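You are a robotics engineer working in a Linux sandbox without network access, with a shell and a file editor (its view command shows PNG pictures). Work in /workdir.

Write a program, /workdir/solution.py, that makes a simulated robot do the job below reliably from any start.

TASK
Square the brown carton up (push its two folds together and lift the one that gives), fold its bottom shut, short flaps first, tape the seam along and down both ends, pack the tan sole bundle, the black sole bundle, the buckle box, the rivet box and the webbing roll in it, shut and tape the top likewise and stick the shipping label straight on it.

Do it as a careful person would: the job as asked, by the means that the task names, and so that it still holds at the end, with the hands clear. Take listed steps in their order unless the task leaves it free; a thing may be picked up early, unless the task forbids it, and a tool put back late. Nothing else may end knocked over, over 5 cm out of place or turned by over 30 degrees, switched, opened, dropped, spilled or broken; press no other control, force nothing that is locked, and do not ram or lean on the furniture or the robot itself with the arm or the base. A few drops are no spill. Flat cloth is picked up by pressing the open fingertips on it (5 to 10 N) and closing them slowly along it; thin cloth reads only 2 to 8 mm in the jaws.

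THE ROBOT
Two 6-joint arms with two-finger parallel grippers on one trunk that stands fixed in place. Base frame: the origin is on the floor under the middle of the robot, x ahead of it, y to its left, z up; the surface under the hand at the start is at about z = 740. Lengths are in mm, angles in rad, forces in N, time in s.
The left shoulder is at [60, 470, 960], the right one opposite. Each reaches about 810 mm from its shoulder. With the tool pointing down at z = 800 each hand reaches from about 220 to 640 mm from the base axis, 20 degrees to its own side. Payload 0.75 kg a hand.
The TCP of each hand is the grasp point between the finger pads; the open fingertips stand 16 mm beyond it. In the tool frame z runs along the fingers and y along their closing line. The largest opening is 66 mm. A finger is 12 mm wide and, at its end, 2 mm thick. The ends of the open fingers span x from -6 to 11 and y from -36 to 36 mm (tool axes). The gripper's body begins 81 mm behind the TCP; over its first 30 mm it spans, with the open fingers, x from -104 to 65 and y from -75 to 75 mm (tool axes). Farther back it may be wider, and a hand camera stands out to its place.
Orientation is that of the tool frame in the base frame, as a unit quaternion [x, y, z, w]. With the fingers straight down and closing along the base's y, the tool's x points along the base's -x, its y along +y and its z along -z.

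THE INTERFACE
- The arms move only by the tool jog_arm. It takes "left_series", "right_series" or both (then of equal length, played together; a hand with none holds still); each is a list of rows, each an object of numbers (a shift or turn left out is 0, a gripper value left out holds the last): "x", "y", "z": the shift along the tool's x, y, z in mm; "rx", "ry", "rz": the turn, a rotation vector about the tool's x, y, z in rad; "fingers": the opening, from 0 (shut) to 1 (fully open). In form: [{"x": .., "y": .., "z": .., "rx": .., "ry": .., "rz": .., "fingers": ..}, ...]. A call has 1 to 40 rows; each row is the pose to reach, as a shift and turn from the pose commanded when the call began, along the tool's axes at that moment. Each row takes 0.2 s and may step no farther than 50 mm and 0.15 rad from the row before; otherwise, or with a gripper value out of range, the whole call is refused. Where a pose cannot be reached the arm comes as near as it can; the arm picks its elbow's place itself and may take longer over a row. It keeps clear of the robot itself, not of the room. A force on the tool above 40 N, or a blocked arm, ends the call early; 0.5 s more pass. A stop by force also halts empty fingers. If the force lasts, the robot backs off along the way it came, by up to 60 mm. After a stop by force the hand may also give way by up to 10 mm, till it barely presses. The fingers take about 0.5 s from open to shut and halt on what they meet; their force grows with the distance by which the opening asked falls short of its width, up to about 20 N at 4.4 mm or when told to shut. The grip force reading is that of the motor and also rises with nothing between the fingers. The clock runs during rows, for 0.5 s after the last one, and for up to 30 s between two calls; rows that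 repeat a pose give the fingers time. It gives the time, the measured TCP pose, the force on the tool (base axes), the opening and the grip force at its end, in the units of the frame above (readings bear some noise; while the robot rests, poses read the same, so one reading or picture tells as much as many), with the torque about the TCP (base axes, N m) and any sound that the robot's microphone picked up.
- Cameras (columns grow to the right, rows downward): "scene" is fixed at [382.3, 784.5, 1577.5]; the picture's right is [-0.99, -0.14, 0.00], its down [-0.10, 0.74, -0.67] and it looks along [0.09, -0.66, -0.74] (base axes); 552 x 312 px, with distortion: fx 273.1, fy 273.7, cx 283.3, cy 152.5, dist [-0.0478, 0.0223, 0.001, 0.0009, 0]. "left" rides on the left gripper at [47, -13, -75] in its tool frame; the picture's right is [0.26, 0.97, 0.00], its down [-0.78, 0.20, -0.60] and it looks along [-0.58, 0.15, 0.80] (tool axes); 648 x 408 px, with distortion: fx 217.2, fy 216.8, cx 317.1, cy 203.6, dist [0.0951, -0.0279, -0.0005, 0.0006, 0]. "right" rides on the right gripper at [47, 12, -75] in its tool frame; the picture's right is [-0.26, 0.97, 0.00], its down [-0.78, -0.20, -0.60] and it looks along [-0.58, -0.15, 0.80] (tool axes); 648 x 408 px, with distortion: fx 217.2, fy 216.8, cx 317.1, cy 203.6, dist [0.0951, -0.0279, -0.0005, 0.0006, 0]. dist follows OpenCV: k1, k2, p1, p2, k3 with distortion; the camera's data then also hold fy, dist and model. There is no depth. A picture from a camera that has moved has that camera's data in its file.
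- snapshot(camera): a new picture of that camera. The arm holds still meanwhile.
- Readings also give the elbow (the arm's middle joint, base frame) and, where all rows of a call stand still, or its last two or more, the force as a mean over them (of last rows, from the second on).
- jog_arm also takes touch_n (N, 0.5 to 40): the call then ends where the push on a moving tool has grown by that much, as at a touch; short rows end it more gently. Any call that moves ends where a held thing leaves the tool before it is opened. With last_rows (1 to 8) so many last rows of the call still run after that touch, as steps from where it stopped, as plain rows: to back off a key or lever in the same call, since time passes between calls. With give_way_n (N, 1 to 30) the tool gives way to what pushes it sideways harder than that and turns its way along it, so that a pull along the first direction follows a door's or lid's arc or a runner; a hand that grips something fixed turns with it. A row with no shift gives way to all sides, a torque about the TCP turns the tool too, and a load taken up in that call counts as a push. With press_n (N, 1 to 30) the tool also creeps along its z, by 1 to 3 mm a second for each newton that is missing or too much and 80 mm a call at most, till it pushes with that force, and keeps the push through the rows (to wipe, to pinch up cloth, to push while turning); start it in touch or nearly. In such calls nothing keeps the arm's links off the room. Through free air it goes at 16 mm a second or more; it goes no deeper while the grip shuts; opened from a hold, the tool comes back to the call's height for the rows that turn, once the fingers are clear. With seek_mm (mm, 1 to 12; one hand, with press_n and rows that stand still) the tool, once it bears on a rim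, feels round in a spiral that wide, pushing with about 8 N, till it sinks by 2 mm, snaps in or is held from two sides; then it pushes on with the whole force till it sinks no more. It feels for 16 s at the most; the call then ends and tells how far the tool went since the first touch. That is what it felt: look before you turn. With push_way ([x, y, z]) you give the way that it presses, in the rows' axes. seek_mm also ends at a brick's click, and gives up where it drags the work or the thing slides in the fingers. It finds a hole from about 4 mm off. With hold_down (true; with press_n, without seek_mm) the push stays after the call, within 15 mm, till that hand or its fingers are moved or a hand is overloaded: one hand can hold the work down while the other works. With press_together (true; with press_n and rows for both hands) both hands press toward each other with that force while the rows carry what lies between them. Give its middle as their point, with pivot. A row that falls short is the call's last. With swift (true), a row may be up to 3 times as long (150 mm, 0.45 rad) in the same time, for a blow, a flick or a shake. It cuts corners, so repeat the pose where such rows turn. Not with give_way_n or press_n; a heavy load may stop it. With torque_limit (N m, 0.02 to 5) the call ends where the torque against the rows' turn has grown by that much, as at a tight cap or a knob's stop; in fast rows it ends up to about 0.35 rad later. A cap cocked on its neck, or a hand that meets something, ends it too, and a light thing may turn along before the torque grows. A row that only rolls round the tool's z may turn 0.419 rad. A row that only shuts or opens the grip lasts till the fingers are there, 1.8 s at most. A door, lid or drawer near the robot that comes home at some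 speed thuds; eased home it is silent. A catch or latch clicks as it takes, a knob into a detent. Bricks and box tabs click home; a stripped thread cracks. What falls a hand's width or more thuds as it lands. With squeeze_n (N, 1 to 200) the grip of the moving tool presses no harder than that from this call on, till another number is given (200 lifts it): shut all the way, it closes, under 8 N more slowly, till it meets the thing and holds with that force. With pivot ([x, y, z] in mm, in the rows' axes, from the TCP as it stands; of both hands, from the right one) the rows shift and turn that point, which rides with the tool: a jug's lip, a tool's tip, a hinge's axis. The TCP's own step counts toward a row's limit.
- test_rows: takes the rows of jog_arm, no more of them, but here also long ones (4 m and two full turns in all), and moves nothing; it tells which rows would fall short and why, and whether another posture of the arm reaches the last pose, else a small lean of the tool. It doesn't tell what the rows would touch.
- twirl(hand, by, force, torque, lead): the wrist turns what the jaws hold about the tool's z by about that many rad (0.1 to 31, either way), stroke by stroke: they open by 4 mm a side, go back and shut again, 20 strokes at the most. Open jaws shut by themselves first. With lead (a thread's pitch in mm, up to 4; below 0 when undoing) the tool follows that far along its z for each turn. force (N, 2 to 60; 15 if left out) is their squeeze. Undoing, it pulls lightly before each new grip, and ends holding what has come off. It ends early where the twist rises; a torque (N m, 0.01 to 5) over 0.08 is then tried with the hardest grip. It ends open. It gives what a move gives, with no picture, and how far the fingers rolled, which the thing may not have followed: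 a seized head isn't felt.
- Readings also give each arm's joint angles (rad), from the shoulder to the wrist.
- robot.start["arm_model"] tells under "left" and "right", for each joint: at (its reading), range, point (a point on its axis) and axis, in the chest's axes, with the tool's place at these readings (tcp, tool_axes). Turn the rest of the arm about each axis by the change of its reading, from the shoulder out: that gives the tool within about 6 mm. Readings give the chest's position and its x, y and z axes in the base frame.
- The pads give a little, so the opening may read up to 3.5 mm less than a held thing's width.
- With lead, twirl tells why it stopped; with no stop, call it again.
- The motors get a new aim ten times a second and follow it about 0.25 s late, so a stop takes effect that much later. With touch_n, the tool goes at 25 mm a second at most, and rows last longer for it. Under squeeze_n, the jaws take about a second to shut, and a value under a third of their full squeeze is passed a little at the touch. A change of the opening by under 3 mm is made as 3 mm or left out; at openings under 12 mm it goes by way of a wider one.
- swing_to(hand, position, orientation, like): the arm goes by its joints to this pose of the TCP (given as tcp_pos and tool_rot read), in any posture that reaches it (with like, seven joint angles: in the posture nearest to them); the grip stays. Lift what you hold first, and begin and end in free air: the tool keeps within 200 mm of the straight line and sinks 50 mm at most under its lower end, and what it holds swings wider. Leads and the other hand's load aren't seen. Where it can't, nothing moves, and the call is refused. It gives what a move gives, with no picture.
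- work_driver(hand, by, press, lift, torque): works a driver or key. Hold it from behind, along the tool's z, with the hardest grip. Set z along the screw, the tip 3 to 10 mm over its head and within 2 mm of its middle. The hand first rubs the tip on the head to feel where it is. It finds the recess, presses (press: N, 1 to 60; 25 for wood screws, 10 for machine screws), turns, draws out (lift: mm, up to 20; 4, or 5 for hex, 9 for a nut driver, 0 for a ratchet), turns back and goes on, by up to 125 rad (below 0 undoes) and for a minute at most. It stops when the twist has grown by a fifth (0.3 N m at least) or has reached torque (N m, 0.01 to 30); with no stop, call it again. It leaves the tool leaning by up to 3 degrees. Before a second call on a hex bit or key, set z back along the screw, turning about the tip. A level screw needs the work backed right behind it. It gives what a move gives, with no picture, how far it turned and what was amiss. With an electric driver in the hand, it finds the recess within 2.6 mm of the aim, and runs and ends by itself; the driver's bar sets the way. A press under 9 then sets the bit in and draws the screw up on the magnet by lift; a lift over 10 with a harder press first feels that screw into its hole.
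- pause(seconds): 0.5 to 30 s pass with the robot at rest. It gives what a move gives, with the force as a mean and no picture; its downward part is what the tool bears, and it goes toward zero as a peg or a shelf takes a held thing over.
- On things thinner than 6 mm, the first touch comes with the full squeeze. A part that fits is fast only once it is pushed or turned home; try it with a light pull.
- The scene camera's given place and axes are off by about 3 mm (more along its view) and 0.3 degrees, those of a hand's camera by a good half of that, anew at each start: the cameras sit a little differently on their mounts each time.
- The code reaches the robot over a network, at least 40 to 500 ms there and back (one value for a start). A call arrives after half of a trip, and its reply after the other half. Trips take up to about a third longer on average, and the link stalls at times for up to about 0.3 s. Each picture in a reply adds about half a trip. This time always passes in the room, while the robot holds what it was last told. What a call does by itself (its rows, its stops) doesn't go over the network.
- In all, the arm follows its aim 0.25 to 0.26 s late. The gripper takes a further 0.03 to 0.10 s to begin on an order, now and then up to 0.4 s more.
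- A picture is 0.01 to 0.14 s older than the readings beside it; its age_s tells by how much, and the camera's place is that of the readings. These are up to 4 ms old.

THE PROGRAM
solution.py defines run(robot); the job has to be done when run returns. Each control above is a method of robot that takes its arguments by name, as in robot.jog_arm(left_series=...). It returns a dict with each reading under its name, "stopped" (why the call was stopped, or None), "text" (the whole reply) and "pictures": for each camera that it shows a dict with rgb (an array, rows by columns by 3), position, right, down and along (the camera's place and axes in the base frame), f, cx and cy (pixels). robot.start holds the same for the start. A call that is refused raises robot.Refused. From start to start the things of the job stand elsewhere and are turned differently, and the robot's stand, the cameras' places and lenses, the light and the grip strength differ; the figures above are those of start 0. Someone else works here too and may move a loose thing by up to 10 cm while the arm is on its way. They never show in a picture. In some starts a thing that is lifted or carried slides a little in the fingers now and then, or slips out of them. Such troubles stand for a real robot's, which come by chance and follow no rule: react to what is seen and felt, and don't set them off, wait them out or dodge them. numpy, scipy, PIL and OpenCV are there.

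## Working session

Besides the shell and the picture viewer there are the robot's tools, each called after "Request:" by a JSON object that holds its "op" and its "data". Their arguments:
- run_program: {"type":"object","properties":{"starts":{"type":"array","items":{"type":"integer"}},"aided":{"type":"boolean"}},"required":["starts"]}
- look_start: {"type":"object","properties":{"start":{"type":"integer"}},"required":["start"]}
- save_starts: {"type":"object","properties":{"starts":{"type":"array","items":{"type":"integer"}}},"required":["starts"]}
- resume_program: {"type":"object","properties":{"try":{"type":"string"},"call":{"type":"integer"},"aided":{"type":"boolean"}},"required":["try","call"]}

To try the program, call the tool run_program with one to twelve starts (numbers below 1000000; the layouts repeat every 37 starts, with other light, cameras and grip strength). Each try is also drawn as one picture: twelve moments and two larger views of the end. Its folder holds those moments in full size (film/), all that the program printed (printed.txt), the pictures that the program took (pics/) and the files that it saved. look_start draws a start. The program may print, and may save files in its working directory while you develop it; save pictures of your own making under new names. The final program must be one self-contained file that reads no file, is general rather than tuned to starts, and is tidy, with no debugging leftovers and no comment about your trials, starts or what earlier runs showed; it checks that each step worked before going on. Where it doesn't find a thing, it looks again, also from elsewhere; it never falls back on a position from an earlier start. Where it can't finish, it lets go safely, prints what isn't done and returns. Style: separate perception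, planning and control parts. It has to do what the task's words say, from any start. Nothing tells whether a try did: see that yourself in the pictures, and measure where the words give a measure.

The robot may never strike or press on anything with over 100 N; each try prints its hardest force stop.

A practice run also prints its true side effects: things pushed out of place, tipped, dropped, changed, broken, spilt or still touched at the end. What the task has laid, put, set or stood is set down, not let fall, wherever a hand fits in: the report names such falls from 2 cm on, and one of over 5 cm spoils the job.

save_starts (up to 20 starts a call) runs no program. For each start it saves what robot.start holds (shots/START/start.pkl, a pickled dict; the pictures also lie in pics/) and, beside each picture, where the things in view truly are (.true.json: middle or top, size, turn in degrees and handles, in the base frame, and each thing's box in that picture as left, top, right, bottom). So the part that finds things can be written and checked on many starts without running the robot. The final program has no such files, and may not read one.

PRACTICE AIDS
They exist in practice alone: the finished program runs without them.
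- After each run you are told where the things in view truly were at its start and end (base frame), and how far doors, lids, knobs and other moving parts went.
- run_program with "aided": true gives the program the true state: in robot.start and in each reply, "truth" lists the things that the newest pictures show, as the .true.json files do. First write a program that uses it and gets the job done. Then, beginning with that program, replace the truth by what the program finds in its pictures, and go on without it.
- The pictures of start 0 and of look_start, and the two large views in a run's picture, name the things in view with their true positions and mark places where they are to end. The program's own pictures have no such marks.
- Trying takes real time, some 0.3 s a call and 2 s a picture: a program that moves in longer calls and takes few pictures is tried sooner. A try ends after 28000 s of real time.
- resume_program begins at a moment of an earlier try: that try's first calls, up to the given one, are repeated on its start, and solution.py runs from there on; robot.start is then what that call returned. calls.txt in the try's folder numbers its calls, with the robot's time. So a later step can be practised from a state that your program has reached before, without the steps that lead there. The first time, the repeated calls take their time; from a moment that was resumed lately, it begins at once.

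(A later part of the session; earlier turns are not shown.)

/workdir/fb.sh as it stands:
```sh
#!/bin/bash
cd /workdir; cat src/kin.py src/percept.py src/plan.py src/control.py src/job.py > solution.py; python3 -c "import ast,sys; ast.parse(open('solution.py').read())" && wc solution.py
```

```bash
cd /workdir && cat src/job.py
```

```text
# ======================================================================
# Looking
# ======================================================================

SURVEY = [(380, 400, 1060, 0, 0, 0), (400, 110, 950, 20, -90, -30), (500, 110, 890, 20, -30, -30), (400, 110, 890, 0, -120, 90),
          (350, 230, 890, 40, 0, 0), (500, 350, 950, 40, -30, 120), (350, 350, 890, 40, -150, 30)]
FROM_ABOVE = [(330, 80, 180), (260, 70, 90), (330, 72, 0), (400, 75, 270)]
FROM_THE_SIDES = [{'left': (380, 35, 85), 'right': (380, 30, 110)}, dict.fromkeys(SIDE, (450, 60, 130))]


def look_from(rig, side, target, distance, elevation, azimuth):
    arm = rig.arms[side]
    obstacles = rig.bench.obstacles() + rig.arms[OTHER[side]].boxes()
    rig.travel(side, lookout(side, target, distance, elevation, azimuth, obstacles, arm.load), None if arm.holds else 66)


def survey(rig):
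    """Calibrate the arms and cameras on what lies on the table, and note where it lies."""
    views = []
    for left, right in zip(range(7), (0, 4, 5, 6, 1, 2, 3)):
        rig.move(leaning('left', *SURVEY[left]), leaning('right', *SURVEY[right]), free=True, fingers=66)
        views += [rig.look(camera) for camera in ('left', 'right', 'scene')[:2 if left % 3 else 3]]
    rig.eyes.find_rolls(views)
    rig.calibrate(views, search_table(views), (24, 18, 12, 8, 5, 3))
    found = rig.calibrate(views, search_table(views), (12, 8, 5, 3))
    rig.bench = Bench(found)
    for side, board in rig.bench.boards.items():
        steep = []
        for way, ahead in zip(FROM_ABOVE, (0, 70)):
            look_from(rig, side, board[:3, 3] + (ahead, 0, 50), *way)
            steep.append(rig.look(side))
        found.update(search_things(steep, BELONGS[side], rig.bench, board[:3, 3]))
        views += steep
    found['flat'] = right_way_round(views, found['flat'])
    rig.bench = Bench(rig.calibrate(views, found, (8, 5, 3, 3)))
    for name in BELONGS['left'] + BELONGS['right']:
        if name not in rig.bench.places:
            look_for(rig, name)


def look_for(rig, name):
    """Search for a thing from above its board, and then from above the table between the boards."""
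    bench = rig.bench
    side = 'left' if name in BELONGS['left'] else 'right'
    board, between_boards = bench.boards[side][:3, 3], vec(bench.carton.x, bench.carton.y + 170 * SIDE[side], TABLE_Z)
    for middle, way in [(middle, way) for way in FROM_ABOVE for middle in (board, between_boards)]:
        with suppress(Trouble):
            look_from(rig, side, middle + vec(0, 0, 50), *way)
            found = search_things([rig.look(side)], [name], bench, middle)
            if found:
                return bench.places.update(found)
    raise Trouble(f'the {name} is not to be seen')


def home_in(rig, side, name, choose_grip, opening):
    """Bring a hand down to just above a thing, watching that thing on the way; returns the chosen cant and grip."""
    bench = rig.bench
    for heights in ((105, 45), (105, 45), (105, 65), (105,)):
        if name not in bench.places:
            look_for(rig, name)
        aimed, taking = bench.places[name], choose_grip()
        expect(taking is not None, f'the hand has no room to take the {name}')
        grip = taking[0] @ taking[1]
        rig.travel(side, shift(z=105) @ aimed @ grip, opening)
        for height in heights:
            rig.go(side, shift(z=height) @ bench.places[name] @ grip, speed=100, free=True)
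            seen = refine([rig.look(side)], name, bench.places.pop(name))
            if seen is None:
                break
            bench.places[name] = bench.grounded(name, seen)
            if np.linalg.norm((seen - aimed)[:3, 3]) > 15:
                break
        else:
            return taking
    raise Trouble(f'the {name} does not stay where it was seen')


def carton_views(rig, *sides):
    """Pictures from some hands and the fixed camera, with what the hands hold blanked."""
    held = [place(arm.pose, box) for arm in rig.arms.values() for box in arm.load]
    return [rig.look(camera).without(held) for camera in (*sides, 'scene')]


def inspect(rig):
    """Look at the carton from three sides, unless that was the last thing done; notes and returns how it stands."""
    bench = rig.bench
    if bench.seen_at == rig.reply['t']:
        return bench.carton
    for ways in FROM_THE_SIDES:
        for side, way in ways.items():
            look_from(rig, side, bench.carton.middle, *way)
        views = carton_views(rig, *SIDE)
        for expected in dict.fromkeys((bench.carton, bench.last_seen)):
            carton, agreement = find_carton([view.without(bench.things(*bench.packed)) for view in views], expected)
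            if agreement > 0.58:
                bench.carton = bench.last_seen = carton
                bench.views, bench.seen_at = views, rig.reply['t']
                return carton
    raise Trouble('the carton is not to be made out')


def confirm(rig, *sides):
    """Make sure from close by that the carton is still where it was seen."""
    for view in carton_views(rig, *sides):
        expect(card_share(view.without(rig.bench.things()), rig.bench.carton) > 0.6, 'the carton has moved')


# ======================================================================
# Handling
# ======================================================================

NO_PUSH = dict.fromkeys(SIDE, (0, 0, 0))


def make_way(rig, side, T):
    """Take a hand away if it is near where the other one is to go."""
    if gap(np.concatenate([hand_points(T, 66), hand_points(T @ shift(z=-55), 66)]), rig.arms[side].boxes()) < 30:
        rig.travel(side, home(side))


def approach(rig, poses, width):
    """Bring both hands, one after the other, to poses in free air beside the carton."""
    make_way(rig, 'right', poses['left'])
    for side in SIDE:
        rig.travel(side, poses[side], width)
    rig.settle(*SIDE)
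    confirm(rig, *SIDE)


def pinch(rig, side, T, opening=30.0):
    """Go to a flap and shut the fingers on it."""
    rig.travel(side, T @ shift(z=-52), opening)
    rig.settle(side)
    confirm(rig, side)
    rig.go(side, T, speed=80, free=True)
    rig.grip(**{side: 0})
    expect(1.2 < rig.arms[side].width < 6, f'the {side} hand has missed the flap')


def release(rig, *sides, opening=18.0, back=50.0):
    """Open the fingers and draw them back."""
    rig.set_down = {}
    rig.grip(**dict.fromkeys(sides, opening))
    rig.move(**{side: rig.arms[side].goal @ shift(z=-back) for side in sides}, speed=100, push=NO_PUSH)


def shift_flat(rig, goal, force=6.0):
    """Take the flat carton between the hands by two opposite edges and slide it to another place."""
    bench = rig.bench
    way, lifted = sliding_way(bench, goal)
    holds = ((-90, 25), (90, -25)) if lifted else [(turn, along) for turn in (0, -90, 90, 180) for along in (0, -35, 35, -75, -110)]
    shares = [{side: [(side, *hold, lean) for lean in (0, 20, -20, 35, -35)] for side in SIDE} for hold in holds]
    hands = choose_both(shares, lambda option: [edge_hook(option[0], stage, *option[1:]) for stage in way],
                        [bench.obstacles('carton')] * len(way), dict.fromkeys(SIDE, 66), 10, 'shift the carton')

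    def both(stages, off=0.0, up=0.0):
        return {side: [shift(z=up) @ edge_hook(side, stage, *hands[side][1:], off) for stage in stages] for side in SIDE}

    def pushes(stage):
        return {side: place(rz(stage.yaw + hands[side][1]), (0, -SIDE[side] * force, 0)) for side in SIDE}

    def at(stage, off, up):
        return {side: poses[0] for side, poses in both([stage], off, up).items()}

    approach(rig, at(way[0], 10, 40), 66)
    rig.move(**at(way[0], 10, 16), speed=80, free=True)
    rig.rehearse(at(way[0], 12, 3), at(way[0], 5, 0))
    rig.move(**at(way[0], -1, 0), speed=15)
    rig.move(**at(way[0], -1, 0), push=pushes(way[0]))
    for stage in way:
        bench.carton, rig.set_down = stage, at(stage, -1, 0)
        rig.move(**at(stage, -1, 48 * lifted), speed=60, push=pushes(stage))
        expect(np.linalg.norm(rig.arms['left'].lag + rig.arms['right'].lag) < 24, 'the flat carton has caught on something')
    rig.set_down = {}
    rig.move(**at(goal, -1, 0), speed=30)
    rig.move(**at(goal, 7, 0), speed=40, push=NO_PUSH)
    rig.move(**at(goal, 8, 40))


def open_tube(rig):
    """Push the two folds together, lift the right one, and bend the tube far past square so that it stays open."""
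    tube, left, right = rig.bench.carton, rig.arms['left'], rig.arms['right']
    slide, shear = np.clip((tube.y + 170) / 138, 0.5, 1), max(tube.shear, 2)
    C = tube.frame @ shift(y=slide * WIDTH * (1 - cos(shear)))

    def hooks(back_off, up=0.0):
        return {side: shift(z=up) @ T for side, T in zip(SIDE, opening_stage(C, shear, heights, slide, back_off))}

    def span():
        return np.linalg.norm(place(left.pose, (0, 33, TIP)) - place(right.pose, (0, -33, TIP)))

    def follow(angles, forces, speed, rows=2):
        for angle, force in zip(angles, forces):
            if angle >= shear:
                L, R, way = opening_stage(C, angle, heights, slide)
                rig.move(L, R, speed=speed, rows=rows, push={'left': -force * way * (1, 1, 0), 'right': force * way})

    wide = np.clip(hook_room(rig.bench, tube), 7, 13)
    for heights in ((2, 8.5), (1.5, 10), (1, 7), (3, 8.5)):
        approach(rig, hooks(wide, 40), 66)
        rig.move(**hooks(wide, 16), speed=80, free=True)
        rig.rehearse(hooks(wide, 3), hooks(5))
        rig.move(**hooks(-1.5), speed=12)
        follow((shear,), (8,), 10, rows=5)
        before = span()
        if abs(before - np.hypot(LENGTH + WIDTH * cos(shear), WIDTH * sin(shear))) < 8:
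            follow((4, 6, 10, 13, 16, 23, 30), (12, 16, 18, 18, 17, 16, 15), 40)
            if shear > 15 or before - 25 < span() < before - 3:
                break
            follow((16, 10, shear), (12, 10, 4), 40)
        rig.move(**{side: [hooks(5)[side], hooks(wide, 40)[side]] for side in SIDE}, speed=40, push=NO_PUSH)
    else:
        raise Trouble('neither fold gives')
    follow((45, 60, 72, 82), (15, 14, 12, 10), 60)
    C = C @ shift(y=9 - slide * WIDTH * (1 - cos(82)))
    lean = choose('right', range(0, 31, 6), lambda lean: [notch(C, angle, lean) for angle in (96, 115, 134)], [], 66,
                  what='bend the tube')

    def lean_on(angle, down, across, **other_hand):
        pushes = {'right': place(rz(tube.yaw), (0, across, -down)), **dict.fromkeys(other_hand, (0, 0, 0))}
        rig.move(right=notch(C, angle, lean), **other_hand, speed=50, rows=3, push=pushes)

    lean_on(88, 20, 7)
    lean_on(96, 20, 6, left=shift(*place(rz(tube.yaw), (0, 12, 4))) @ left.goal @ shift(z=-25))
    rig.bench.carton = Tube(*C[:2, 3], tube.yaw, 96)
    rig.travel('left', home('left'))
    rig.bench.carton = rig.bench.carton.changed(shear=56)
    for stage in ((106, 16, 4), (118, 12, 3), (134, 11, 2)):
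        lean_on(*stage)
    rig.wait(5)
    for stage in ((115, 8, 1), (95, 6, 1), (75, 4, 1), (60, 2, 0), (48, 0, 0)):
        lean_on(*stage)
    rig.go('right', [shift(y=-10, z=up) @ right.goal for up in (15, 90)], free=True)


def stand_carton(rig, spot):
    """Take the empty carton by a long flap and stand it where another one stands; a lying tube opens further as it hangs."""
    bench, carton = rig.bench, rig.bench.carton
    lying = isinstance(carton, Tube)
    hanging = carton.changed(shear=max(carton.shear, 80)) if lying else carton
    goal = spot.changed(carton.flaps, shear=hanging.shear)

    def way(option):
        name, grip, swerve = option
        about = shift(*place(inv(hanging.crease(name)), hanging.middle))
        start, end = (stage.crease(name) @ about for stage in (carton, goal))
        high = shift(z=930 - start[2, 3] if lying else 15) @ start, shift(z=45 if lying else 15) @ end
        stages = [turned(between(*high, share, 0), swerve * sin(180 * share)) for share in np.linspace(0, 1, 16 if lying else 4)]
        return [on_flap(carton, name, ry(-9 * lying) @ grip)] + [T @ inv(about) @ ry(carton.flaps[name]) @ grip
                                                                 for T in stages + [shift(z=8) @ end, shift(z=-2) @ end]]

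    def checked(option):
        poses = way(option)
        return [poses[0] @ shift(z=-52), *poses, poses[-1] @ shift(z=-50)]

    def grips(side):
        return [(name, grip, SIDE[side] * (tilt - 15) * lying) for tilt in (25, 35, 15, 45, 55) for name in (('back',) if lying else LONG)
                for along in ((45, 15, -15, -45) if lying else (0,)) for grip in flap_grips(carton, name, side, along * SIDE[side], 44, (tilt,))]

    obstacles = [bench.obstacles()] * 2 + [bench.obstacles('carton')] * 19
    side, option = choose_hand({side: grips(side) for side in ('right', 'left')}, checked, obstacles, 54, 'take the carton')
    poses = way(option)
    rig.travel(OTHER[side], home(OTHER[side]))
    pinch(rig, side, poses[0], 54 if lying else 40)
    rig.set_down = {side: poses[1::-1]}
    rig.go(side, poses[1:-2], speed=120, free=True)
    rig.set_down, bench.carton = {side: poses[-2:]}, goal
    expect(rig.arms[side].width > 1.2, 'the carton has slipped from the fingers')
    rig.go(side, poses[-2], speed=50)
    rig.go(side, poses[-1], speed=25)
    release(rig, side, opening=30)


def bend(rig, angles, rest, force, alongs=(0,), width=0.0):
    """Push the long flaps, one with each hand, to some angles in turn; they are expected to come to rest at `rest`."""
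    carton = rig.bench.carton
    strokes = list(zip([carton.flaps] + [dict.fromkeys(LONG, angle) for angle in angles], angles))

    def stroke(start, end, shares):
        way = np.sign(end - start['front'])
        return [(carton.changed({name: start[name] + k * (end - start[name]) for name in LONG}), way) for k in shares]

    def pose(stage, option, off=0.0):
        (bent, way), (name, along, pointing) = stage, option
        along += place(inv(carton.crease(name)), carton.middle)[1]
        return pressing(bent, name, bent.flaps[name], pointing, way, along, off=off, width=width)

    def both(stages, off=0.0):
        return {side: [pose(stage, hands[side], off)[0] for stage in stages] for side in SIDE}

    checked = [stage for start, end in strokes for stage in stroke(start, end, (0, 0.5, 1))]
    shares = [{side: [(name, along, T) for T in (astride() if width else pointings((15, 30, 45)))] for side, name in zip(SIDE, order)}
              for along in alongs for order in (LONG, LONG[::-1])]
    hands = choose_both(shares, lambda option: [pose(stage, option, 14)[0] for stage in checked],
                        [rig.bench.obstacles('carton') + bent.solids() for bent, _ in checked],
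                        dict.fromkeys(SIDE, width), what='bend the flaps')
    approach(rig, {side: pose(checked[0], hands[side], 14)[0] for side in SIDE}, width)
    for start, end in strokes:
        stages = stroke(start, end, np.linspace(0, 1, 5))
        rig.move(**both(stages[:1]), speed=40, push=NO_PUSH)
        rig.move(**both(stages[1:]), speed=60, push={side: force * pose(stages[-1], hands[side])[1] for side in SIDE})
< truncated lines 304-512 >
...nd hold the carton down with it."""
    rig.travel('right', shift(*rig.bench.carton.rim[:3, :3] @ (0, -30, 50)) @ T, 0)
    hold_down(rig, [shift(z=12) @ T, T])


class Taping:
    """Runs the gun up the right end, along the seam and down the left end while the right hand holds the carton.

    The tape rips audibly as it comes off the roll and snaps as it is cut."""

    WALL, TOP = LENGTH / 2 + CARD + ROLLER, ROLLER + 2.5

    def __init__(self, rig):
        self.rig, self.bench = rig, rig.bench
        self.rim = rig.bench.carton.rim @ shift(y=-5 if rig.bench.carton.legs else -2)  # the carton gives way as it is held down

    def at(self, along, height, lean):
        return self.rim @ gun_at(along, height, lean) @ inv(self.rig.arms['left'].held)

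    def lag(self):
        """How far the roller is from where it was sent, in the rim's frame."""
        arm = self.rig.arms['left']
        return ((arm.pose - arm.goal) @ arm.held)[:3, 3] @ self.rim[:3, :3]

    def roll(self, stations, speed, forward=0.0, up=0.0):
        """Take the roller through (along, height, lean) with a push; returns what was heard."""
        self.rig.go('left', [self.at(*station) for station in stations], speed=speed,
                    push={'left': self.rim[:3, :3] @ (forward, 0, up)})
        return self.rig.reply['text']

    def press_on_end(self, along, height, lean, forward, up=0.0):
        """Set the roller on an end wall and go on until tape comes off; returns how far along that was."""
        self.roll([(along, height, lean)], 20)
        for along in along + np.sign(forward) * vec(0, 4, 8):
            if 'rip' in self.roll([(along, height, lean)], 20, forward, up):
                break
        return along

    def shut_flaps(self):
        above, *way = holding_shut(self.bench)
        self.rig.travel('right', above, 66)
        self.rig.settle('right')
        confirm(self.rig, 'right')
        hold_down(self.rig, way)
        expect(self.rig.arms['right'].lag[2] < 6, 'the long flaps do not go down')
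        self.bench.carton = self.bench.carton.changed(dict.fromkeys(WALLS, 90.0))

    def up(self):
        self.rig.travel('left', self.at(-150, -43, 0))
        self.rig.go('left', self.at(-138, -43, 0), speed=40, free=True)
        self.rig.settle('left')
        wall = self.press_on_end(-self.WALL, -43, 0, 9)
        self.roll([(wall, -20, 0)], 30, 9, 2)
        self.roll([(wall, 2, 0)], 30, 6, 2)
        self.roll([(-121, 12, 2), (-112, 18, 4)], 25, 2)
        for along in (-96, -84):
            self.roll([(along, 19, 5)], 30)
            self.roll([(along, self.TOP, 5)], 25, 0, -9)
            self.roll([(-70, self.TOP, 5)], 30, 0, -10)
            if self.lag()[0] > -18:
                return
            self.roll([(-108, 24, 5)], 40)
        raise Trouble('the roller does not get over the edge')

    def along(self):
        passing = [box for along in (-75, -20, 40) for box in boxes_of('gun', self.rim @ gun_at(along, 14, 8))]
        beside = choose('right', steadying(self.bench.carton), lambda T: [T], self.bench.obstacles() + passing, 0, 20, 'hold the carton')
        lift_off(self.rig, ((10, -120, 25), (-15, -120, 20), (-40, -115, 15)))
        steady(self.rig, beside)
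        self.roll([(0, self.TOP, 10), (90, self.TOP, 35)], 50, 0, -9)
        self.roll([(108, self.TOP, 60)], 30, 0, -8)

    def down(self):
        self.roll([(120, 11, 74)], 25, 0, -5)
        for wall in self.WALL + vec(0, 10, 20):
            self.roll([(wall + 8, 6, 77), (wall + 8, -12, 77)], 30)
            if self.lag()[2] < 12:
                break
        wall = self.press_on_end(wall, -12, 77, -10, -2)
        self.roll([(wall, -36, 77)], 15, -10, -2)
        low = -38 - np.clip(self.lag()[2], 0, 12)
        self.roll([(wall, low, 77)], 15, -10, -2)
        self.roll([(wall, low, 50)], 40, -5)
        for lean in (42, 37, 32, 27):
            wall += np.clip(self.lag()[0] + 9, -10, 0)
            if 'snap' in self.roll([(wall + 0.4 * (44 - lean), low - 1, lean)], 25, -6):
                break
        self.roll([(self.WALL + 32, low - 1, lean)], 40)

    def run(self):
        for stage in (self.shut_flaps, self.up, self.along, self.down):
            stage()
        lift_off(self.rig)


def peel_label(rig):
    """Pinch the label's loose end and draw it off its feeder."""
    bench, arm = rig.bench, rig.arms['left']
    seen = None
    if 'label' in bench.places:
        look_from(rig, 'left', bench.places['label'][:3, 3], 190, 70, 180)
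        seen = refine([rig.look('left')], 'label', bench.places.pop('label'))
    if seen is None:
        look_for(rig, 'label')
    bench.feeder = E = bench.places.setdefault('label', seen)
    rig.travel('left', E @ LABEL_GRIP @ shift(z=-45), 24)
    rig.settle('left')
    rig.go('left', E @ LABEL_GRIP, speed=40, free=True)
    rig.settle('left')
    rig.grip(left=0)
    arm.carry('label', inv(LABEL_GRIP) @ shift(-44) @ ry(24) @ shift(44))
    del bench.places['label']
    rig.go('left', [E @ shift(back, 0, up) @ LABEL_GRIP for back, up in ((-15, 4), (-35, 12), (-55, 30), (-70, 55), (-70, 100))],
           speed=30)


def lay_label(rig):
    """Set the hanging label's free end on the carton's top, lay the rest down after it and slip the fingers out."""
    carton, arm = rig.bench.carton, rig.arms['left']
    rig.travel('left', label_at(carton, -25, 115, 20))
    rig.go('left', label_at(carton, -25, 100, 20), free=True)
    rig.settle('left')
    confirm(rig, 'right')
    rig.go('left', [label_at(carton, *station) for station in ((-25, 78, 20), (-37, 60, 20), (-48, 38, 20), (-54, 22, 22), (-56, 12, 24))],
           speed=30)
    arm.carry()
    rig.go('left', label_at(carton, -56, 17, 24), fingers=14, rows=4)
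    rig.go('left', label_at(carton, -76, 17, 24), speed=20)
    rig.go('left', label_at(carton, -100, 30, 24), speed=30)


def wipe_label(rig, label, force=5.0):
    """Stroke the label down with the shut fingertips, from its middle towards its ends, while the carton is held."""
    lanes = [[(0, across), (way * 52, across)] for across in (0, 15, -15, 30, -30) for way in (1, -1)]

    def pose(pointing, spot, off=0.0):
        return touching(pointing, place(label, (*spot, 0)), vec(0, 0, -1), off)

    beside = choose('right', steadying(rig.bench.carton), lambda T: [T], rig.bench.obstacles(), 0, 20, 'hold the carton')
    pointing = choose('left', pointings((0, 15, 30)), lambda pointing: [pose(pointing, lane[1], 12) for lane in lanes[-4:]],
                      rig.bench.obstacles() + hand_boxes(beside, 16), 0, what='wipe the label')
    make_way(rig, 'left', beside)
    steady(rig, beside)
    rig.travel('left', pose(pointing, (0, 0), 25), 0)
    rig.go('left', pose(pointing, (0, 0)), speed=30)
    rig.go('left', pose(pointing, (0, 0)), push={'left': (0, 0, -force)})
    rig.go('left', [pose(pointing, spot) for lane in lanes for spot in (*lane, lane[0])], speed=70)
    rig.go('left', pose(pointing, lanes[-1][0], 30), speed=60, push=NO_PUSH)
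    lift_off(rig)


# ======================================================================
# The job.  Each step begins with a look, so that it can be taken up again after trouble.
# ======================================================================

def square_up(rig):
    bench = rig.bench
    tube = inspect(rig) if rig.again else bench.carton
    if isinstance(tube, Tube) and tube.shear < 40:
        for _ in range(4):
            goal = opening_place(bench, tube)
            if tube.shear > 8 or tube.near(goal, 18, 8) and hook_room(bench, tube) > min(5, hook_room(bench, goal) - 4):
                break
            shift_flat(rig, goal)
            tube = inspect(rig)
        open_tube(rig)
        expect(inspect(rig).shear > 35, 'the tube has fallen flat again')
    if isinstance(bench.carton, Tube):
        stand_carton(rig, folding_place(bench, Carton(0, 0, 0, 80)))
        expect(not isinstance(inspect(rig), Tube), 'the carton has not been stood up')


def put_in_place(rig, spot, suits=lambda carton: True):
    """See to it that the open carton stands at a place."""
    for _ in range(2):
        if not (inspect(rig).near(spot, 12, 6) and suits(rig.bench.carton)):
            stand_carton(rig, spot)


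def longs_folded(carton):
    """Whether the long flaps lean in far enough to keep the short ones down."""
    least, most = sorted(carton.flaps[name] for name in LONG)
    return least > 10 and most > 28


def take_to_taping(rig):
    """See to it that the long flaps are folded and the carton stands where the gun can follow its seam."""
    for last in (False, False, True):
        carton = inspect(rig)
        goal = taping_place(rig.bench, carton)
        if longs_folded(carton) and carton.near(goal, 25, 8) and gun_reaches(carton):
            return
        expect(not last, 'the long flaps do not stay folded')
        fold_long_flaps(rig, goal)


def fold_shut(rig):
    bench = rig.bench
    if max(inspect(rig).flaps[name] for name in LONG) < 25 and not bench.packed:
        put_in_place(rig, folding_place(bench, bench.carton))
    for name in SHORT:
        flaps = inspect(rig).flaps
        if flaps[name] < 50:
            if rig.again or not all(-14 < flaps[long] < (3 if bench.packed else 9) for long in LONG):
                bend(rig, (20, -15), -4, 4, width=54)
                if inspect(rig).legs:
                    put_in_place(rig, folding_place(bench, bench.carton))
            rig.again = False
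            fold_short_flap(rig, name)
            expect(inspect(rig).flaps[name] > 50, f'the {name} short flap has sprung back')
    take_to_taping(rig)


def bare_spots(rig):
    """How many places along the seam and down its ends show no tape, and how many show some."""
    carton = inspect(rig)
    contrasts = tape_contrasts(rig.bench.views, carton)
    return np.sum(contrasts < 0.09), np.sum(contrasts > 0.2)


def is_shut(rig):
    return min(inspect(rig).flaps[name] for name in LONG) > 75 and bare_spots(rig)[1] > 1


def tape_seam(rig):
    bench = rig.bench
    for _ in range(3):
        if not is_shut(rig):
            bench.carton = bench.carton.changed({name: min(bench.carton.flaps[name], 52) for name in LONG})
            take_to_taping(rig)
            if min(inspect(rig).flaps[name] for name in LONG) < 47:
                bend(rig, (92,), 51, 7, (35, -35))
            expect(gun_reaches(inspect(rig)), 'the carton has turned out of reach of the gun')
        elif not bare_spots(rig)[0]:
            return
        if not rig.arms['left'].holds:
            pick_up(rig, 'left', 'gun', lambda: (np.eye(4), GUN_GRIP), 46, 200)
        check_gun(rig)
        Taping(rig).run()
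        put_back(rig, 'left')
    expect(is_shut(rig), 'the tape does not hold the seam')
    if bare_spots(rig)[0]:
        print('Not done: the tape seems to leave a part of a seam bare')


def turn_over(rig):
    carton = inspect(rig)
    if carton.legs:
        spot = packing_place(rig.bench)
        flip(rig, [spot] + [free_place(rig.bench, spot, (x, -45, yaw)) for yaw in (90, 102, 114) for x in (380, 420)])
        expect(not inspect(rig).legs, 'the carton has not been turned over')


def open_wide(rig):
    put_in_place(rig, packing_place(rig.bench), partial(packing_room, rig.bench))
    if max(inspect(rig).flaps[name] for name in LONG) > -32:
        bend(rig, (-80,), -41, 6, width=36)
        expect(max(inspect(rig).flaps[name] for name in LONG) < -28, 'the long flaps have sprung back')


def pack(rig, name):
    bench = rig.bench

    def choose_grip():
        return packing_grip(bench, name, bench.carton)[0]

    if rig.again:
        inspect(rig)
    if name in bench.places and not choose_grip():
        open_wide(rig)
    rig.travel('left', home('left'))
    if not rig.arms['right'].holds:
        if name in bench.taken and name not in bench.places and is_packed(rig, name):
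            return
        pick_up(rig, 'right', name, choose_grip, 66, 12)
    put_in(rig)
    expect(is_packed(rig, name), f'the {name} is not to be seen in the carton')


def label_on_top(rig):
    """The label's pose on the carton's top, or None."""
    carton = inspect(rig)
    return refine(rig.bench.views, 'label', carton.rim @ shift(-5, LABEL_ACROSS - 2, CARD / 2), (16, 10, 6, 3))


def stick_label(rig):
    label = label_on_top(rig)
    if label is None:
        if not rig.arms['left'].holds:
            peel_label(rig)
        lay_label(rig)
        label = label_on_top(rig)
    expect(label is not None, 'the label is not on the carton')
    wipe_label(rig, label)
    label = label_on_top(rig)
    if label is None or abs(wrap(heading(label) - rig.bench.carton.yaw, 180)) > 6:
        print('Not done: the label does not seem to be straight')


def clear_hands(rig):
    for side in SIDE:
        rig.travel(side, home(side))


def recover(rig):
    """After trouble: set down what the hands hold, but for the label, and draw them back.

    The gun leaves first while the carton is still held, for the tape may be uncut."""
    way_down, rig.set_down = rig.set_down, {}
    if way_down and rig.arms['left'].holds == 'gun':
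        with suppress(Trouble):
            rig.travel('left', rig.arms['left'].resting)
    with suppress(Trouble):
        if len(way_down) < 2:
            rig.move(**{side: arm.goal for side, arm in rig.arms.items()}, push={side: (0, 0, 0) for side in SIDE if side not in way_down})
        if way_down:
            rig.move(**way_down, speed=60, push=NO_PUSH if len(way_down) == 1 else None)
    for side, arm in reversed(rig.arms.items()):
        with suppress(Trouble):
            if arm.holds not in (None, 'label'):
                rig.wait(1.5)
                if arm.width > 12:
                    put_back(rig, side)
                    continue
                arm.carry()
            if not arm.holds:
                release(rig, side, opening=min(66, arm.width + 16))


STEPS = [('finding the things', survey), ('squaring the carton up', square_up), ('folding the bottom shut', fold_shut),
         ('taping the bottom', tape_seam), ('turning the carton over', turn_over), ('opening the top wide', open_wide),
         *[(f'packing the {name}', partial(pack, name=name)) for name in GOODS],
         ('shutting the top', fold_shut), ('taping the top', tape_seam), ('sticking the label on', stick_label)]


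def carry_out(rig, step, tries=4):
    for attempt in range(tries):
        try:
            rig.again = attempt > 0
            step(rig)
            return True
        except Trouble as trouble:
            print(f'Trouble: {trouble}')
            recover(rig)
    return False


def run(robot):
    rig = Rig(robot)
    for done, (_, step) in enumerate(STEPS):
        if not carry_out(rig, step):
            print('Not done:', ', '.join(what for what, _ in STEPS[done:]))
            break
    if rig.bench:
        carry_out(rig, clear_hands)
```

```bash
cd /workdir && sed -n 300,515p src/job.py
```

```text
    for start, end in strokes:
        stages = stroke(start, end, np.linspace(0, 1, 5))
        rig.move(**both(stages[:1]), speed=40, push=NO_PUSH)
        rig.move(**both(stages[1:]), speed=60, push={side: force * pose(stages[-1], hands[side])[1] for side in SIDE})
        rig.wait(2.5)
    rig.bench.carton = carton.changed(dict.fromkeys(LONG, rest))
    back = [(bent, stages[0][1]) for bent, _ in stroke(dict.fromkeys(LONG, end), rest, (0.5, 1))]
    rig.move(**both(back, 10), speed=90, push=NO_PUSH)


def fold_short_flap(rig, name):
    """Bend a short flap well in while the other hand steadies the carton by its front flap."""
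    bench, carton, holder = rig.bench, rig.bench.carton, OTHER[name]
    grip = choose(holder, [on_flap(carton, 'front', G) for G in flap_grips(carton, 'front', holder, 60, 50, (35, 50))],
                  lambda T: [T @ shift(z=-55), T], bench.obstacles(), 30, what='hold the front flap')
    near, start = towards_end(carton, name, 'front'), carton.flaps[name]
    strokes = [(np.maximum(angles, start), force) for angles, force in (((start, 15, 30), 4), ((50, 70), 6), ((90, 110, 128), 10))]

    def pose(option, angle, off=0.0):
        """While the push is still sideways it is given high up and close to the front wall, or it would shear the tube."""
        tilt, roll = option
        pointing = rx(roll) @ ry(SIDE[name] * tilt) @ tool((0, 0, 0), (0, 0, -1), (0, -1, 0))
        along, radius = np.interp(angle, (50, 100), (56, 32)), np.interp(angle, (50, 90), (64, 52))
        return pressing(carton, name, angle, pointing, 1, near * along, radius, off)

    pointing = choose(name, [(tilt, roll) for tilt in (15, 30, 45) for roll in (18, 12)],
                      lambda option: [pose(option, angle)[0] for angles, _ in strokes for angle in angles],
                      bench.obstacles(name) + hand_boxes(grip, 0), 0, what='fold its short flap')
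    make_way(rig, name, grip)
    pinch(rig, holder, grip)
    rig.travel(name, pose(pointing, start, 20)[0], 0)
    rig.settle(name)
    for angles, force in strokes:
        rig.go(name, [pose(pointing, angle)[0] for angle in angles], speed=60, push={name: force * pose(pointing, angles[-1])[1]})
    rig.wait(2.5)
    rig.go(name, [pose(pointing, angle, off)[0] for angle, off in ((105, 0), (80, 0), (70, 15))], speed=90, push=NO_PUSH)
    release(rig, holder)
    bench.carton = carton.changed({name: 73.0}, shear=88.0)


def fold_long_flaps(rig, goal):
    """Hold the short flaps down, fold the long ones over them, and take the carton by them to another place."""
    bench, carton = rig.bench, rig.bench.carton
    way = [carried(carton, goal, share) for share in np.linspace(0, 1, 7)[1:]]
    first, grips, wedging = plan_long_flaps(bench, way)
    second, angles = OTHER[first], {side: grips[side][1] for side in SIDE}

    def rolled(side, angle=None, stage=carton, lift=0.0):
        return shift(z=lift) @ on_flap(stage, LONG_FLAP[side], grips[side][0], angle)

    def roll(side, start, end, stage=carton):
        rig.go(side, [rolled(side, angle, stage) for angle in np.linspace(start, end, int(abs(end - start) / 15) + 2)[1:]], speed=60)

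    make_way(rig, second, rolled(first))
    pinch(rig, first, rolled(first))
    over = min(45, angles[first])
    if wedging:
        rig.travel(second, wedge(carton, *wedging, 60), 56)
        rig.go(second, wedge(carton, *wedging, 32), free=True)
        rig.settle(second)
        rig.go(second, wedge(carton, *wedging, -18), speed=40)
        roll(first, carton.flaps[LONG_FLAP[first]], over)
        rig.go(second, wedge(carton, *wedging, 70), speed=100, fingers=40)
    roll(first, over, angles[first])
    bench.carton = carton.changed({LONG_FLAP[first]: angles[first], 'left': 85, 'right': 85})
    pinch(rig, second, rolled(second), 44)
    roll(second, carton.flaps[LONG_FLAP[second]], angles[second])
    rig.set_down = {side: rolled(side, angles[side]) for side in SIDE}
    rig.move(**{side: rolled(side, angles[side], lift=10) for side in SIDE}, speed=40,
             push=dict.fromkeys(SIDE, (0, 0, 0.5 if carton.legs else 3.0)))
    rig.move(**{side: [rolled(side, angles[side], stage, 10) for stage in way] for side in SIDE}, speed=100)
    rig.set_down, bench.carton = {}, goal.changed({'front': 37, 'back': 37, 'left': 85, 'right': 85})
    rig.move(**{side: rolled(side, angles[side], goal) for side in SIDE}, speed=40, push=NO_PUSH)
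    halfway = max(40, angles[second])
    roll(second, angles[second], halfway, goal)
    for side, angle in ((first, angles[first]), (second, halfway)):
        furthest, letting_go = grips[side][2:]
        roll(side, angle, furthest, goal)
        rig.wait(2)
        roll(side, furthest, letting_go, goal)
        release(rig, side, opening=22, back=40)


def flip(rig, goals, force=8.0):
    """Take the carton between the hands by two opposite corners, roll it half a turn and stand it on its taped bottom."""
    bench, carton = rig.bench, rig.bench.carton
    plans = []
    for goal in goals:
        plans.append((goal, *plan_flip(bench, carton, goal)))
        if plans[-1][-1] > 0.35:
            break
    goal, stages, hands, comfort = max(plans, key=lambda plan: plan[-1])
    expect(comfort > 0, 'the hands have no room to turn the carton over')
    start, end = stages[0][0], stages[-1][0]

    def both(stages, off=0.0):
        return {side: [flipping(carton, stage, hands[side], off) for stage in stages] for side in SIDE}

    def pushes(stage):
        return {side: -SIDE[side] * force * stage[0][:3, 0] + vec(0, 0, 0.6) for side in SIDE}

    approach(rig, {side: poses[0] for side, poses in both(stages[:1], 30).items()}, 66)
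    rig.move(**both(stages[:1]), speed=40)
    rig.move(**both(stages[:1]), push=pushes(stages[0]))
    expect(abs((rig.arms['left'].lag - rig.arms['right'].lag) @ start[:3, 0]) < 18, 'the hands have missed the corners')
    for k in (2, 4, 6, 8):
        rig.set_down = both(stages[k - 1::-1] if k < 6 else stages[k - 1:])
        bench.carton = carton if k < 6 else goal
        rig.move(**both(stages[k - 1:k + 1]), speed=100, push=pushes(stages[k]))
    rig.set_down = both(stages[-1:])
    rig.move(**both([(shift(z=12) @ end, 180)]), speed=80)
    rig.set_down = {}
    rig.move(**both([(shift(z=-2) @ end, 180)]), speed=25)
    rig.move(**both(stages[-1:], 30), speed=60, push=NO_PUSH)


def pick_up(rig, side, name, choose_grip, opening, squeeze):
    bench, arm = rig.bench, rig.arms[side]
    expected = bench.places.get(name)
    cant, grip = home_in(rig, side, name, choose_grip, opening)
    moved = expected is None or np.linalg.norm((bench.places[name] - expected)[:3, 3]) > 25
    origin = bench.taken.get(name, bench.places[name] if moved else expected)
    (T, *way_up), way_back = ([lying @ cant @ grip, *lifting_way(bench, name, lying @ cant, grip)] for lying in (bench.places[name], origin))
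    rig.go(side, shift(z=30) @ T, speed=60, free=True)
    rig.settle(side)
    rig.go(side, T, speed=60, free=True)
    expect(np.linalg.norm(arm.lag) < 9 and arm.force[2] < 14, f'the fingers have landed on the {name}')
    rig.grip(squeeze, **{side: 0})
    expect(17 < arm.width < (27 if name == 'gun' else 62), f'the fingers have missed the {name}')
    arm.carry(name, inv(grip), way_back)
    bench.taken[name] = origin
    del bench.places[name]
    rig.go(side, way_up, speed=60)


def check_gun(rig):
    """See with the right camera how the gun sits in the left hand, and allow for it if it has slid."""
    arm, views = rig.arms['left'], []
    expect(arm.width > 15, 'the gun has slipped from the fingers')
    for way in ((300, 15, 118), (330, 20, 95)):
        look_from(rig, 'right', place(arm.pose @ arm.held, (-130, 45, 0)), *way)
        views.append(rig.look('right'))
        seen = gun_in_hand(views, arm.pose @ arm.held)
        if seen is not None and np.all(np.abs((inv(seen) @ arm.pose @ arm.held)[:3, 3]) < (7, 5, 8)):
            return
    expect(seen is not None or rig.again, 'the gun has twisted in the fingers')
    if seen is not None:
        arm.carry('gun', inv(arm.pose) @ seen, [T @ arm.held @ inv(seen) @ arm.pose for T in arm.way_up])


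def put_back(rig, side):
    """Lay the gun, or one of the goods, down where it was first taken from."""
    arm = rig.arms[side]
    T, *way_up = arm.way_up
    rig.travel(side, way_up[-1])
    rig.settle(side)
    rig.go(side, [*way_up[:0:-1], shift(z=8) @ T], speed=60)
    rig.go(side, shift(z=-3) @ T, speed=20)
    rig.bench.places[arm.holds] = rig.bench.taken.pop(arm.holds)
    arm.carry()
    rig.go(side, T, rows=2)
    rig.grip(**{side: min(66, arm.width + 24)})
    rig.go(side, shift(z=50) @ T, speed=80)


def put_in(rig):
    """Lower what the right hand holds into the carton until it bears on something, and let it go."""
    bench, arm, name = rig.bench, rig.arms['right'], rig.arms['right'].holds
    above, *way, put = packing_way(bench, name, inv(arm.held))
    rig.travel('right', above)
    rig.settle('right')
    confirm(rig, 'right')
    rig.go('right', way[0], speed=100, free=True)
    for T in (between(*way, 0.5), way[1], put):
        rig.go('right', T, speed=40)
        if arm.lag[2] > 8:
            break
    expect(arm.width > 15, f'the {name} has slipped from the fingers')
    arm.carry()
    rig.grip(right=min(66, arm.width + 14))
    rig.go('right', [T @ shift(z=-25), above], free=True)


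def is_packed(rig, name):
    """Look into the carton for one of the goods, and note it if it is there."""
    bench = rig.bench
    for way in (None, *FROM_ABOVE[:2]):
        if way:
            look_from(rig, 'right', bench.carton.rim[:3, 3], *way)
        if lies_in(rig.look('right'), bench.carton, name):
            bench.packed[name] = inv(bench.carton.rim) @ slot(bench.carton, name)
            return True
    return False


def hold_down(rig, way, force=17.0):
    """Lean on the carton's top with the right fingertips, so that it does not slide."""
    T = way[-1]
    rig.set_down = {'right': [shift(z=8) @ T, shift(z=60) @ T]}
    rig.go('right', way, speed=35)
    rig.go('right', T, push={'right': (0, 0, -force)})


def lift_off(rig, ways=((0, -30, 50),)):
    """Take the right hand off the carton and on by one of some shifts in the rim's frame."""
    T, rig.set_down = rig.arms['right'].goal, {}
    rig.go('right', shift(z=8) @ T, speed=40, push=NO_PUSH)
    ends = [shift(*rig.bench.carton.rim[:3, :3] @ way) @ T for way in ways]
    rig.go('right', choose('right', ends, lambda end: [end], [], 0, what='draw back'))


def steady(rig, T):
    """Bring the shut right hand in from the side and hold the carton down with it."""
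    rig.travel('right', shift(*rig.bench.carton.rim[:3, :3] @ (0, -30, 50)) @ T, 0)
    hold_down(rig, [shift(z=12) @ T, T])
```

```bash
cd /workdir && ./fb.sh && cp solution.py keep/final_096.py && rm -rf keep/src_096 && cp -r src keep/src_096
```

```text
  2740  17147 133501 solution.py
```

Request:
{"op": "run_program", "data": {"starts": [370,372,375,378,381,384,387,390,393,396,399,402]}}

```text
start 370: the program ran to its end; ended at 1588 s after 750 calls; force stops 0; side effects: none; picture: runs/096_start370/film.png
truly, at the start (base frame, mm): tan sole bundle middle [566.0, -374.0, 768.0], turned 83.0 degrees; brown carton inside top [362.0, 150.0, 823.0], turned -94.0 degrees; black sole bundle middle [581.0, -285.0, 768.0], turned 83.0 degrees; buckle box middle [412.0, -356.0, 767.0], turned 76.0 degrees; rivet box middle [425.0, -279.0, 765.0], turned 76.0 degrees; webbing roll middle [453.0, -199.0, 761.0], turned 80.0 degrees; shipping label middle [532.0, 503.0, 824.0], turned -92.0 degrees; brown carton left bottom flap middle [321.0, 183.0, 748.0], turned to 0.0 degrees (shut 90.0, open 0.0); brown carton right wall middle [393.0, -42.0, 745.0], turned to 2.0 degrees (shut 90.0, open 0.0); brown carton front bottom flap middle [315.0, 154.0, 742.0], turned to 0.0 degrees (shut 90.0, open 0.0); sample board middle [514.0, -289.0, 744.0], turned 80.0 degrees; brown carton right bottom flap middle [306.0, -36.0, 745.0], turned to -0.0 degrees (shut 90.0, open 0.0); brown carton back wall middle [395.0, -12.0, 751.0], turned to 178.0 degrees (shut 90.0, open 0.0); brown carton left wall middle [408.0, 177.0, 748.0], turned to 2.0 degrees (shut 90.0, open 0.0); brown carton right top flap middle [481.0, -48.0, 745.0], turned to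 -0.0 degrees (shut 90.0, open 0.0); brown carton back bottom flap middle [304.0, -6.0, 751.0], turned to 0.0 degrees (shut 90.0, open 0.0)
truly, at the end (base frame, mm): brown carton middle [443.0, -71.0, 792.0], turned -128.0 degrees; shipping label middle [347.0, 1.0, 845.0], turned -37.0 degrees; red tape gun middle [457.0, 361.0, 778.0], turned -1.0 degrees; tape and label board middle [464.0, 431.0, 744.0], turned -92.0 degrees; brown carton right top flap middle [335.0, -77.0, 839.0], turned to 90.0 degrees (shut 90.0, open 0.0); sample board middle [515.0, -290.0, 744.0], turned 80.0 degrees; label feeder middle [559.0, 502.0, 786.0], turned -92.0 degrees; brown carton right wall middle [310.0, -109.0, 792.0], turned to 89.9 degrees (shut 90.0, open 0.0); brown carton front top flap middle [411.0, -46.0, 843.0], turned to 90.3 degrees (shut 90.0, open 0.0); brown carton left top flap middle [422.0, 35.0, 839.0], turned to 90.0 degrees (shut 90.0, open 0.0); brown carton left wall middle [447.0, 67.0, 792.0], turned to 89.9 degrees (shut 90.0, open 0.0); brown carton back top flap middle [346.0, 4.0, 843.0], turned to 90.2 degrees (shut 90.0, open 0.0); brown carton back wall middle [314.0, 29.0, 792.0], turned to 90.1 degrees (shut 90.0, open 0.0)
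truly, parts that move: brown carton left bottom flap turns from 90 (shut) to 0 (open) degrees: 0 at the start, 0 to 137.5 on the way, 89.7 at the end; brown carton right wall turns from 90 (shut) to 0 (open) degrees: 2 at the start, 2 to 92.3 on the way, 89.9 at the end; brown carton front bottom flap turns from 90 (shut) to 0 (open) degrees: 0 at the start, -3 to 90.3 on the way, 90.1 at the end; brown carton right bottom flap turns from 90 (shut) to 0 (open) degrees: -0 at the start, -0 to 134.4 on the way, 89.7 at the end; brown carton back wall turns from 90 (shut) to 0 (open) degrees: 178 at the start, 45 to 178 on the way, 90.1 at the end; brown carton left wall turns from 90 (shut) to 0 (open) degrees: 2 at the start, 2 to 135 on the way, 89.9 at the end; brown carton right top flap turns from 90 (shut) to 0 (open) degrees: -0 at the start, -0 to 134.6 on the way, 90 at the end; brown carton back bottom flap turns from 90 (shut) to 0 (open) degrees: 0 at the start, -6.8 to 90.3 on the way, 90 at the end
Trouble: the fingers have missed the webbing roll

start 372: the program ran to its end; ended at 1283 s after 685 calls; force stops 0; side effects: none; picture: runs/096_start372/film.png
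truly, at the start (base frame, mm): tan sole bundle middle [402.0, -246.0, 768.0], turned -85.0 degrees; brown carton inside top [388.0, 87.0, 823.0], turned -83.0 degrees; black sole bundle middle [405.0, -335.0, 768.0], turned -85.0 degrees; buckle box middle [556.0, -232.0, 767.0], turned -92.0 degrees; rivet box middle [559.0, -310.0, 765.0], turned -92.0 degrees; webbing roll middle [547.0, -394.0, 761.0], turned -88.0 degrees; shipping label middle [519.0, 455.0, 824.0], turned -94.0 degrees; brown carton left bottom flap middle [342.0, 112.0, 748.0], turned to 0.0 degrees (shut 90.0, open 0.0); brown carton front bottom flap middle [342.0, 81.0, 742.0], turned to 0.0 degrees (shut 90.0, open 0.0); brown carton left wall middle [429.0, 123.0, 748.0], turned to 2.0 degrees (shut 90.0, open 0.0); brown carton back bottom flap middle [362.0, -77.0, 751.0], turned to 0.0 degrees (shut 90.0, open 0.0); brown carton back wall middle [453.0, -66.0, 751.0], turned to 178.0 degrees (shut 90.0, open 0.0); brown carton left top flap middle [516.0, 134.0, 748.0], turned to 0.0 degrees (shut 90.0, open 0.0); brown carton front top flap middle [523.0, 104.0, 742.0], turned to 0.0 degrees (shut 90.0, open 0.0); brown carton back top flap middle [543.0, -54.0, 751.0], turned to 0.0 degrees (shut 90.0, open 0.0); red tape gun middle [438.0, 310.0, 778.0], turned -4.0 degrees
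truly, at the end (base frame, mm): brown carton middle [479.0, -104.0, 792.0], turned -126.0 degrees; shipping label middle [378.0, -34.0, 845.0], turned -35.0 degrees; red tape gun middle [442.0, 315.0, 778.0], turned -1.0 degrees; tape and label board middle [449.0, 384.0, 744.0], turned -94.0 degrees; brown carton right top flap middle [371.0, -113.0, 839.0], turned to 90.0 degrees (shut 90.0, open 0.0); sample board middle [474.0, -328.0, 744.0], turned -88.0 degrees; brown carton right wall middle [347.0, -146.0, 792.0], turned to 90.1 degrees (shut 90.0, open 0.0); label feeder middle [545.0, 453.0, 786.0], turned -94.0 degrees; brown carton front top flap middle [446.0, -80.0, 843.0], turned to 90.3 degrees (shut 90.0, open 0.0); brown carton back top flap middle [380.0, -31.0, 843.0], turned to 90.2 degrees (shut 90.0, open 0.0)
truly, parts that move: brown carton left bottom flap turns from 90 (shut) to 0 (open) degrees: 0 at the start, 0 to 132.8 on the way, 89.7 at the end; brown carton front bottom flap turns from 90 (shut) to 0 (open) degrees: 0 at the start, 0 to 90.3 on the way, 90.1 at the end; brown carton left wall turns from 90 (shut) to 0 (open) degrees: 2 at the start, 2 to 135 on the way, 90.1 at the end; brown carton back bottom flap turns from 90 (shut) to 0 (open) degrees: 0 at the start, -5.8 to 90.3 on the way, 90 at the end; brown carton back wall turns from 90 (shut) to 0 (open) degrees: 178 at the start, 45 to 178 on the way, 89.9 at the end; brown carton left top flap turns from 90 (shut) to 0 (open) degrees: 0 at the start, 0 to 135.5 on the way, 90 at the end; brown carton front top flap turns from 90 (shut) to 0 (open) degrees: 0 at the start, -75.3 to 90.3 on the way, 90.3 at the end; brown carton back top flap turns from 90 (shut) to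 0 (open) degrees: 0 at the start, -77.7 to 90.3 on the way, 90.2 at the end

start 375: the program ran to its end; ended at 1387 s after 738 calls; force stops 0; side effects: none; picture: runs/096_start375/film.png
truly, at the start (base frame, mm): tan sole bundle middle [433.0, -285.0, 768.0], turned -100.0 degrees; brown carton inside top [401.0, 59.0, 823.0], turned -106.0 degrees; black sole bundle middle [412.0, -373.0, 768.0], turned -100.0 degrees; buckle box middle [585.0, -313.0, 767.0], turned -107.0 degrees; rivet box middle [568.0, -389.0, 765.0], turned -107.0 degrees; webbing roll middle [534.0, -466.0, 761.0], turned -103.0 degrees; shipping label middle [525.0, 410.0, 824.0], turned -90.0 degrees; brown carton left bottom flap middle [368.0, 100.0, 748.0], turned to 0.0 degrees (shut 90.0, open 0.0); brown carton front bottom flap middle [356.0, 72.0, 742.0], turned to 0.0 degrees (shut 90.0, open 0.0); brown carton back wall middle [399.0, -107.0, 751.0], turned to 178.0 degrees (shut 90.0, open 0.0); brown carton back bottom flap middle [312.0, -81.0, 751.0], turned to 0.0 degrees (shut 90.0, open 0.0); brown carton left wall middle [452.0, 76.0, 748.0], turned to 2.0 degrees (shut 90.0, open 0.0); brown carton back top flap middle [487.0, -132.0, 751.0], turned to 0.0 degrees (shut 90.0, open 0.0); sample board middle [479.0, -373.0, 744.0], turned -103.0 degrees; red tape gun middle [453.0, 261.0, 778.0], turned 0.0 degrees; brown carton left top flap middle [536.0, 52.0, 748.0], turned to 0.0 degrees (shut 90.0, open 0.0)
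truly, at the end (base frame, mm): brown carton middle [442.0, -74.0, 792.0], turned -128.0 degrees; shipping label middle [347.0, 0.0, 845.0], turned -39.0 degrees; red tape gun middle [455.0, 262.0, 778.0], turned 0.0 degrees; tape and label board middle [460.0, 335.0, 744.0], turned -90.0 degrees; sample board middle [479.0, -373.0, 744.0], turned -103.0 degrees; label feeder middle [551.0, 410.0, 786.0], turned -90.0 degrees; brown carton right top flap middle [334.0, -79.0, 839.0], turned to 90.0 degrees (shut 90.0, open 0.0); brown carton right wall middle [309.0, -110.0, 792.0], turned to 90.1 degrees (shut 90.0, open 0.0); brown carton front top flap middle [410.0, -48.0, 843.0], turned to 90.3 degrees (shut 90.0, open 0.0); brown carton left top flap middle [422.0, 33.0, 839.0], turned to 90.0 degrees (shut 90.0, open 0.0); brown carton left wall middle [448.0, 65.0, 792.0], turned to 90.1 degrees (shut 90.0, open 0.0); brown carton back top flap middle [346.0, 3.0, 843.0], turned to 90.2 degrees (shut 90.0, open 0.0); brown carton back wall middle [314.0, 28.0, 792.0], turned to 89.9 degrees (shut 90.0, open 0.0)
truly, parts that move: brown carton left bottom flap turns from 90 (shut) to 0 (open) degrees: 0 at the start, 0 to 132.9 on the way, 89.8 at the end; brown carton front bottom flap turns from 90 (shut) to 0 (open) degrees: 0 at the start, -0.2 to 90.3 on the way, 90 at the end; brown carton back wall turns from 90 (shut) to 0 (open) degrees: 178 at the start, 45 to 178 on the way, 89.9 at the end; brown carton back bottom flap turns from 90 (shut) to 0 (open) degrees: 0 at the start, -6.3 to 90.3 on the way, 90 at the end; brown carton left wall turns from 90 (shut) to 0 (open) degrees: 2 at the start, 2 to 135 on the way, 90.1 at the end; brown carton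 back top flap turns from 90 (shut) to 0 (open) degrees: 0 at the start, -77.1 to 90.3 on the way, 90.2 at the end; brown carton left top flap turns from 90 (shut) to 0 (open) degrees: 0 at the start, 0 to 135.6 on the way, 90 at the end; brown carton right top flap turns from 90 (shut) to 0 (open) degrees: -0 at the start, -0 to 135.8 on the way, 90 at the end

start 378: the program ran to its end; ended at 1262 s after 724 calls; force stops 0; side effects: none; picture: runs/096_start378/film.png
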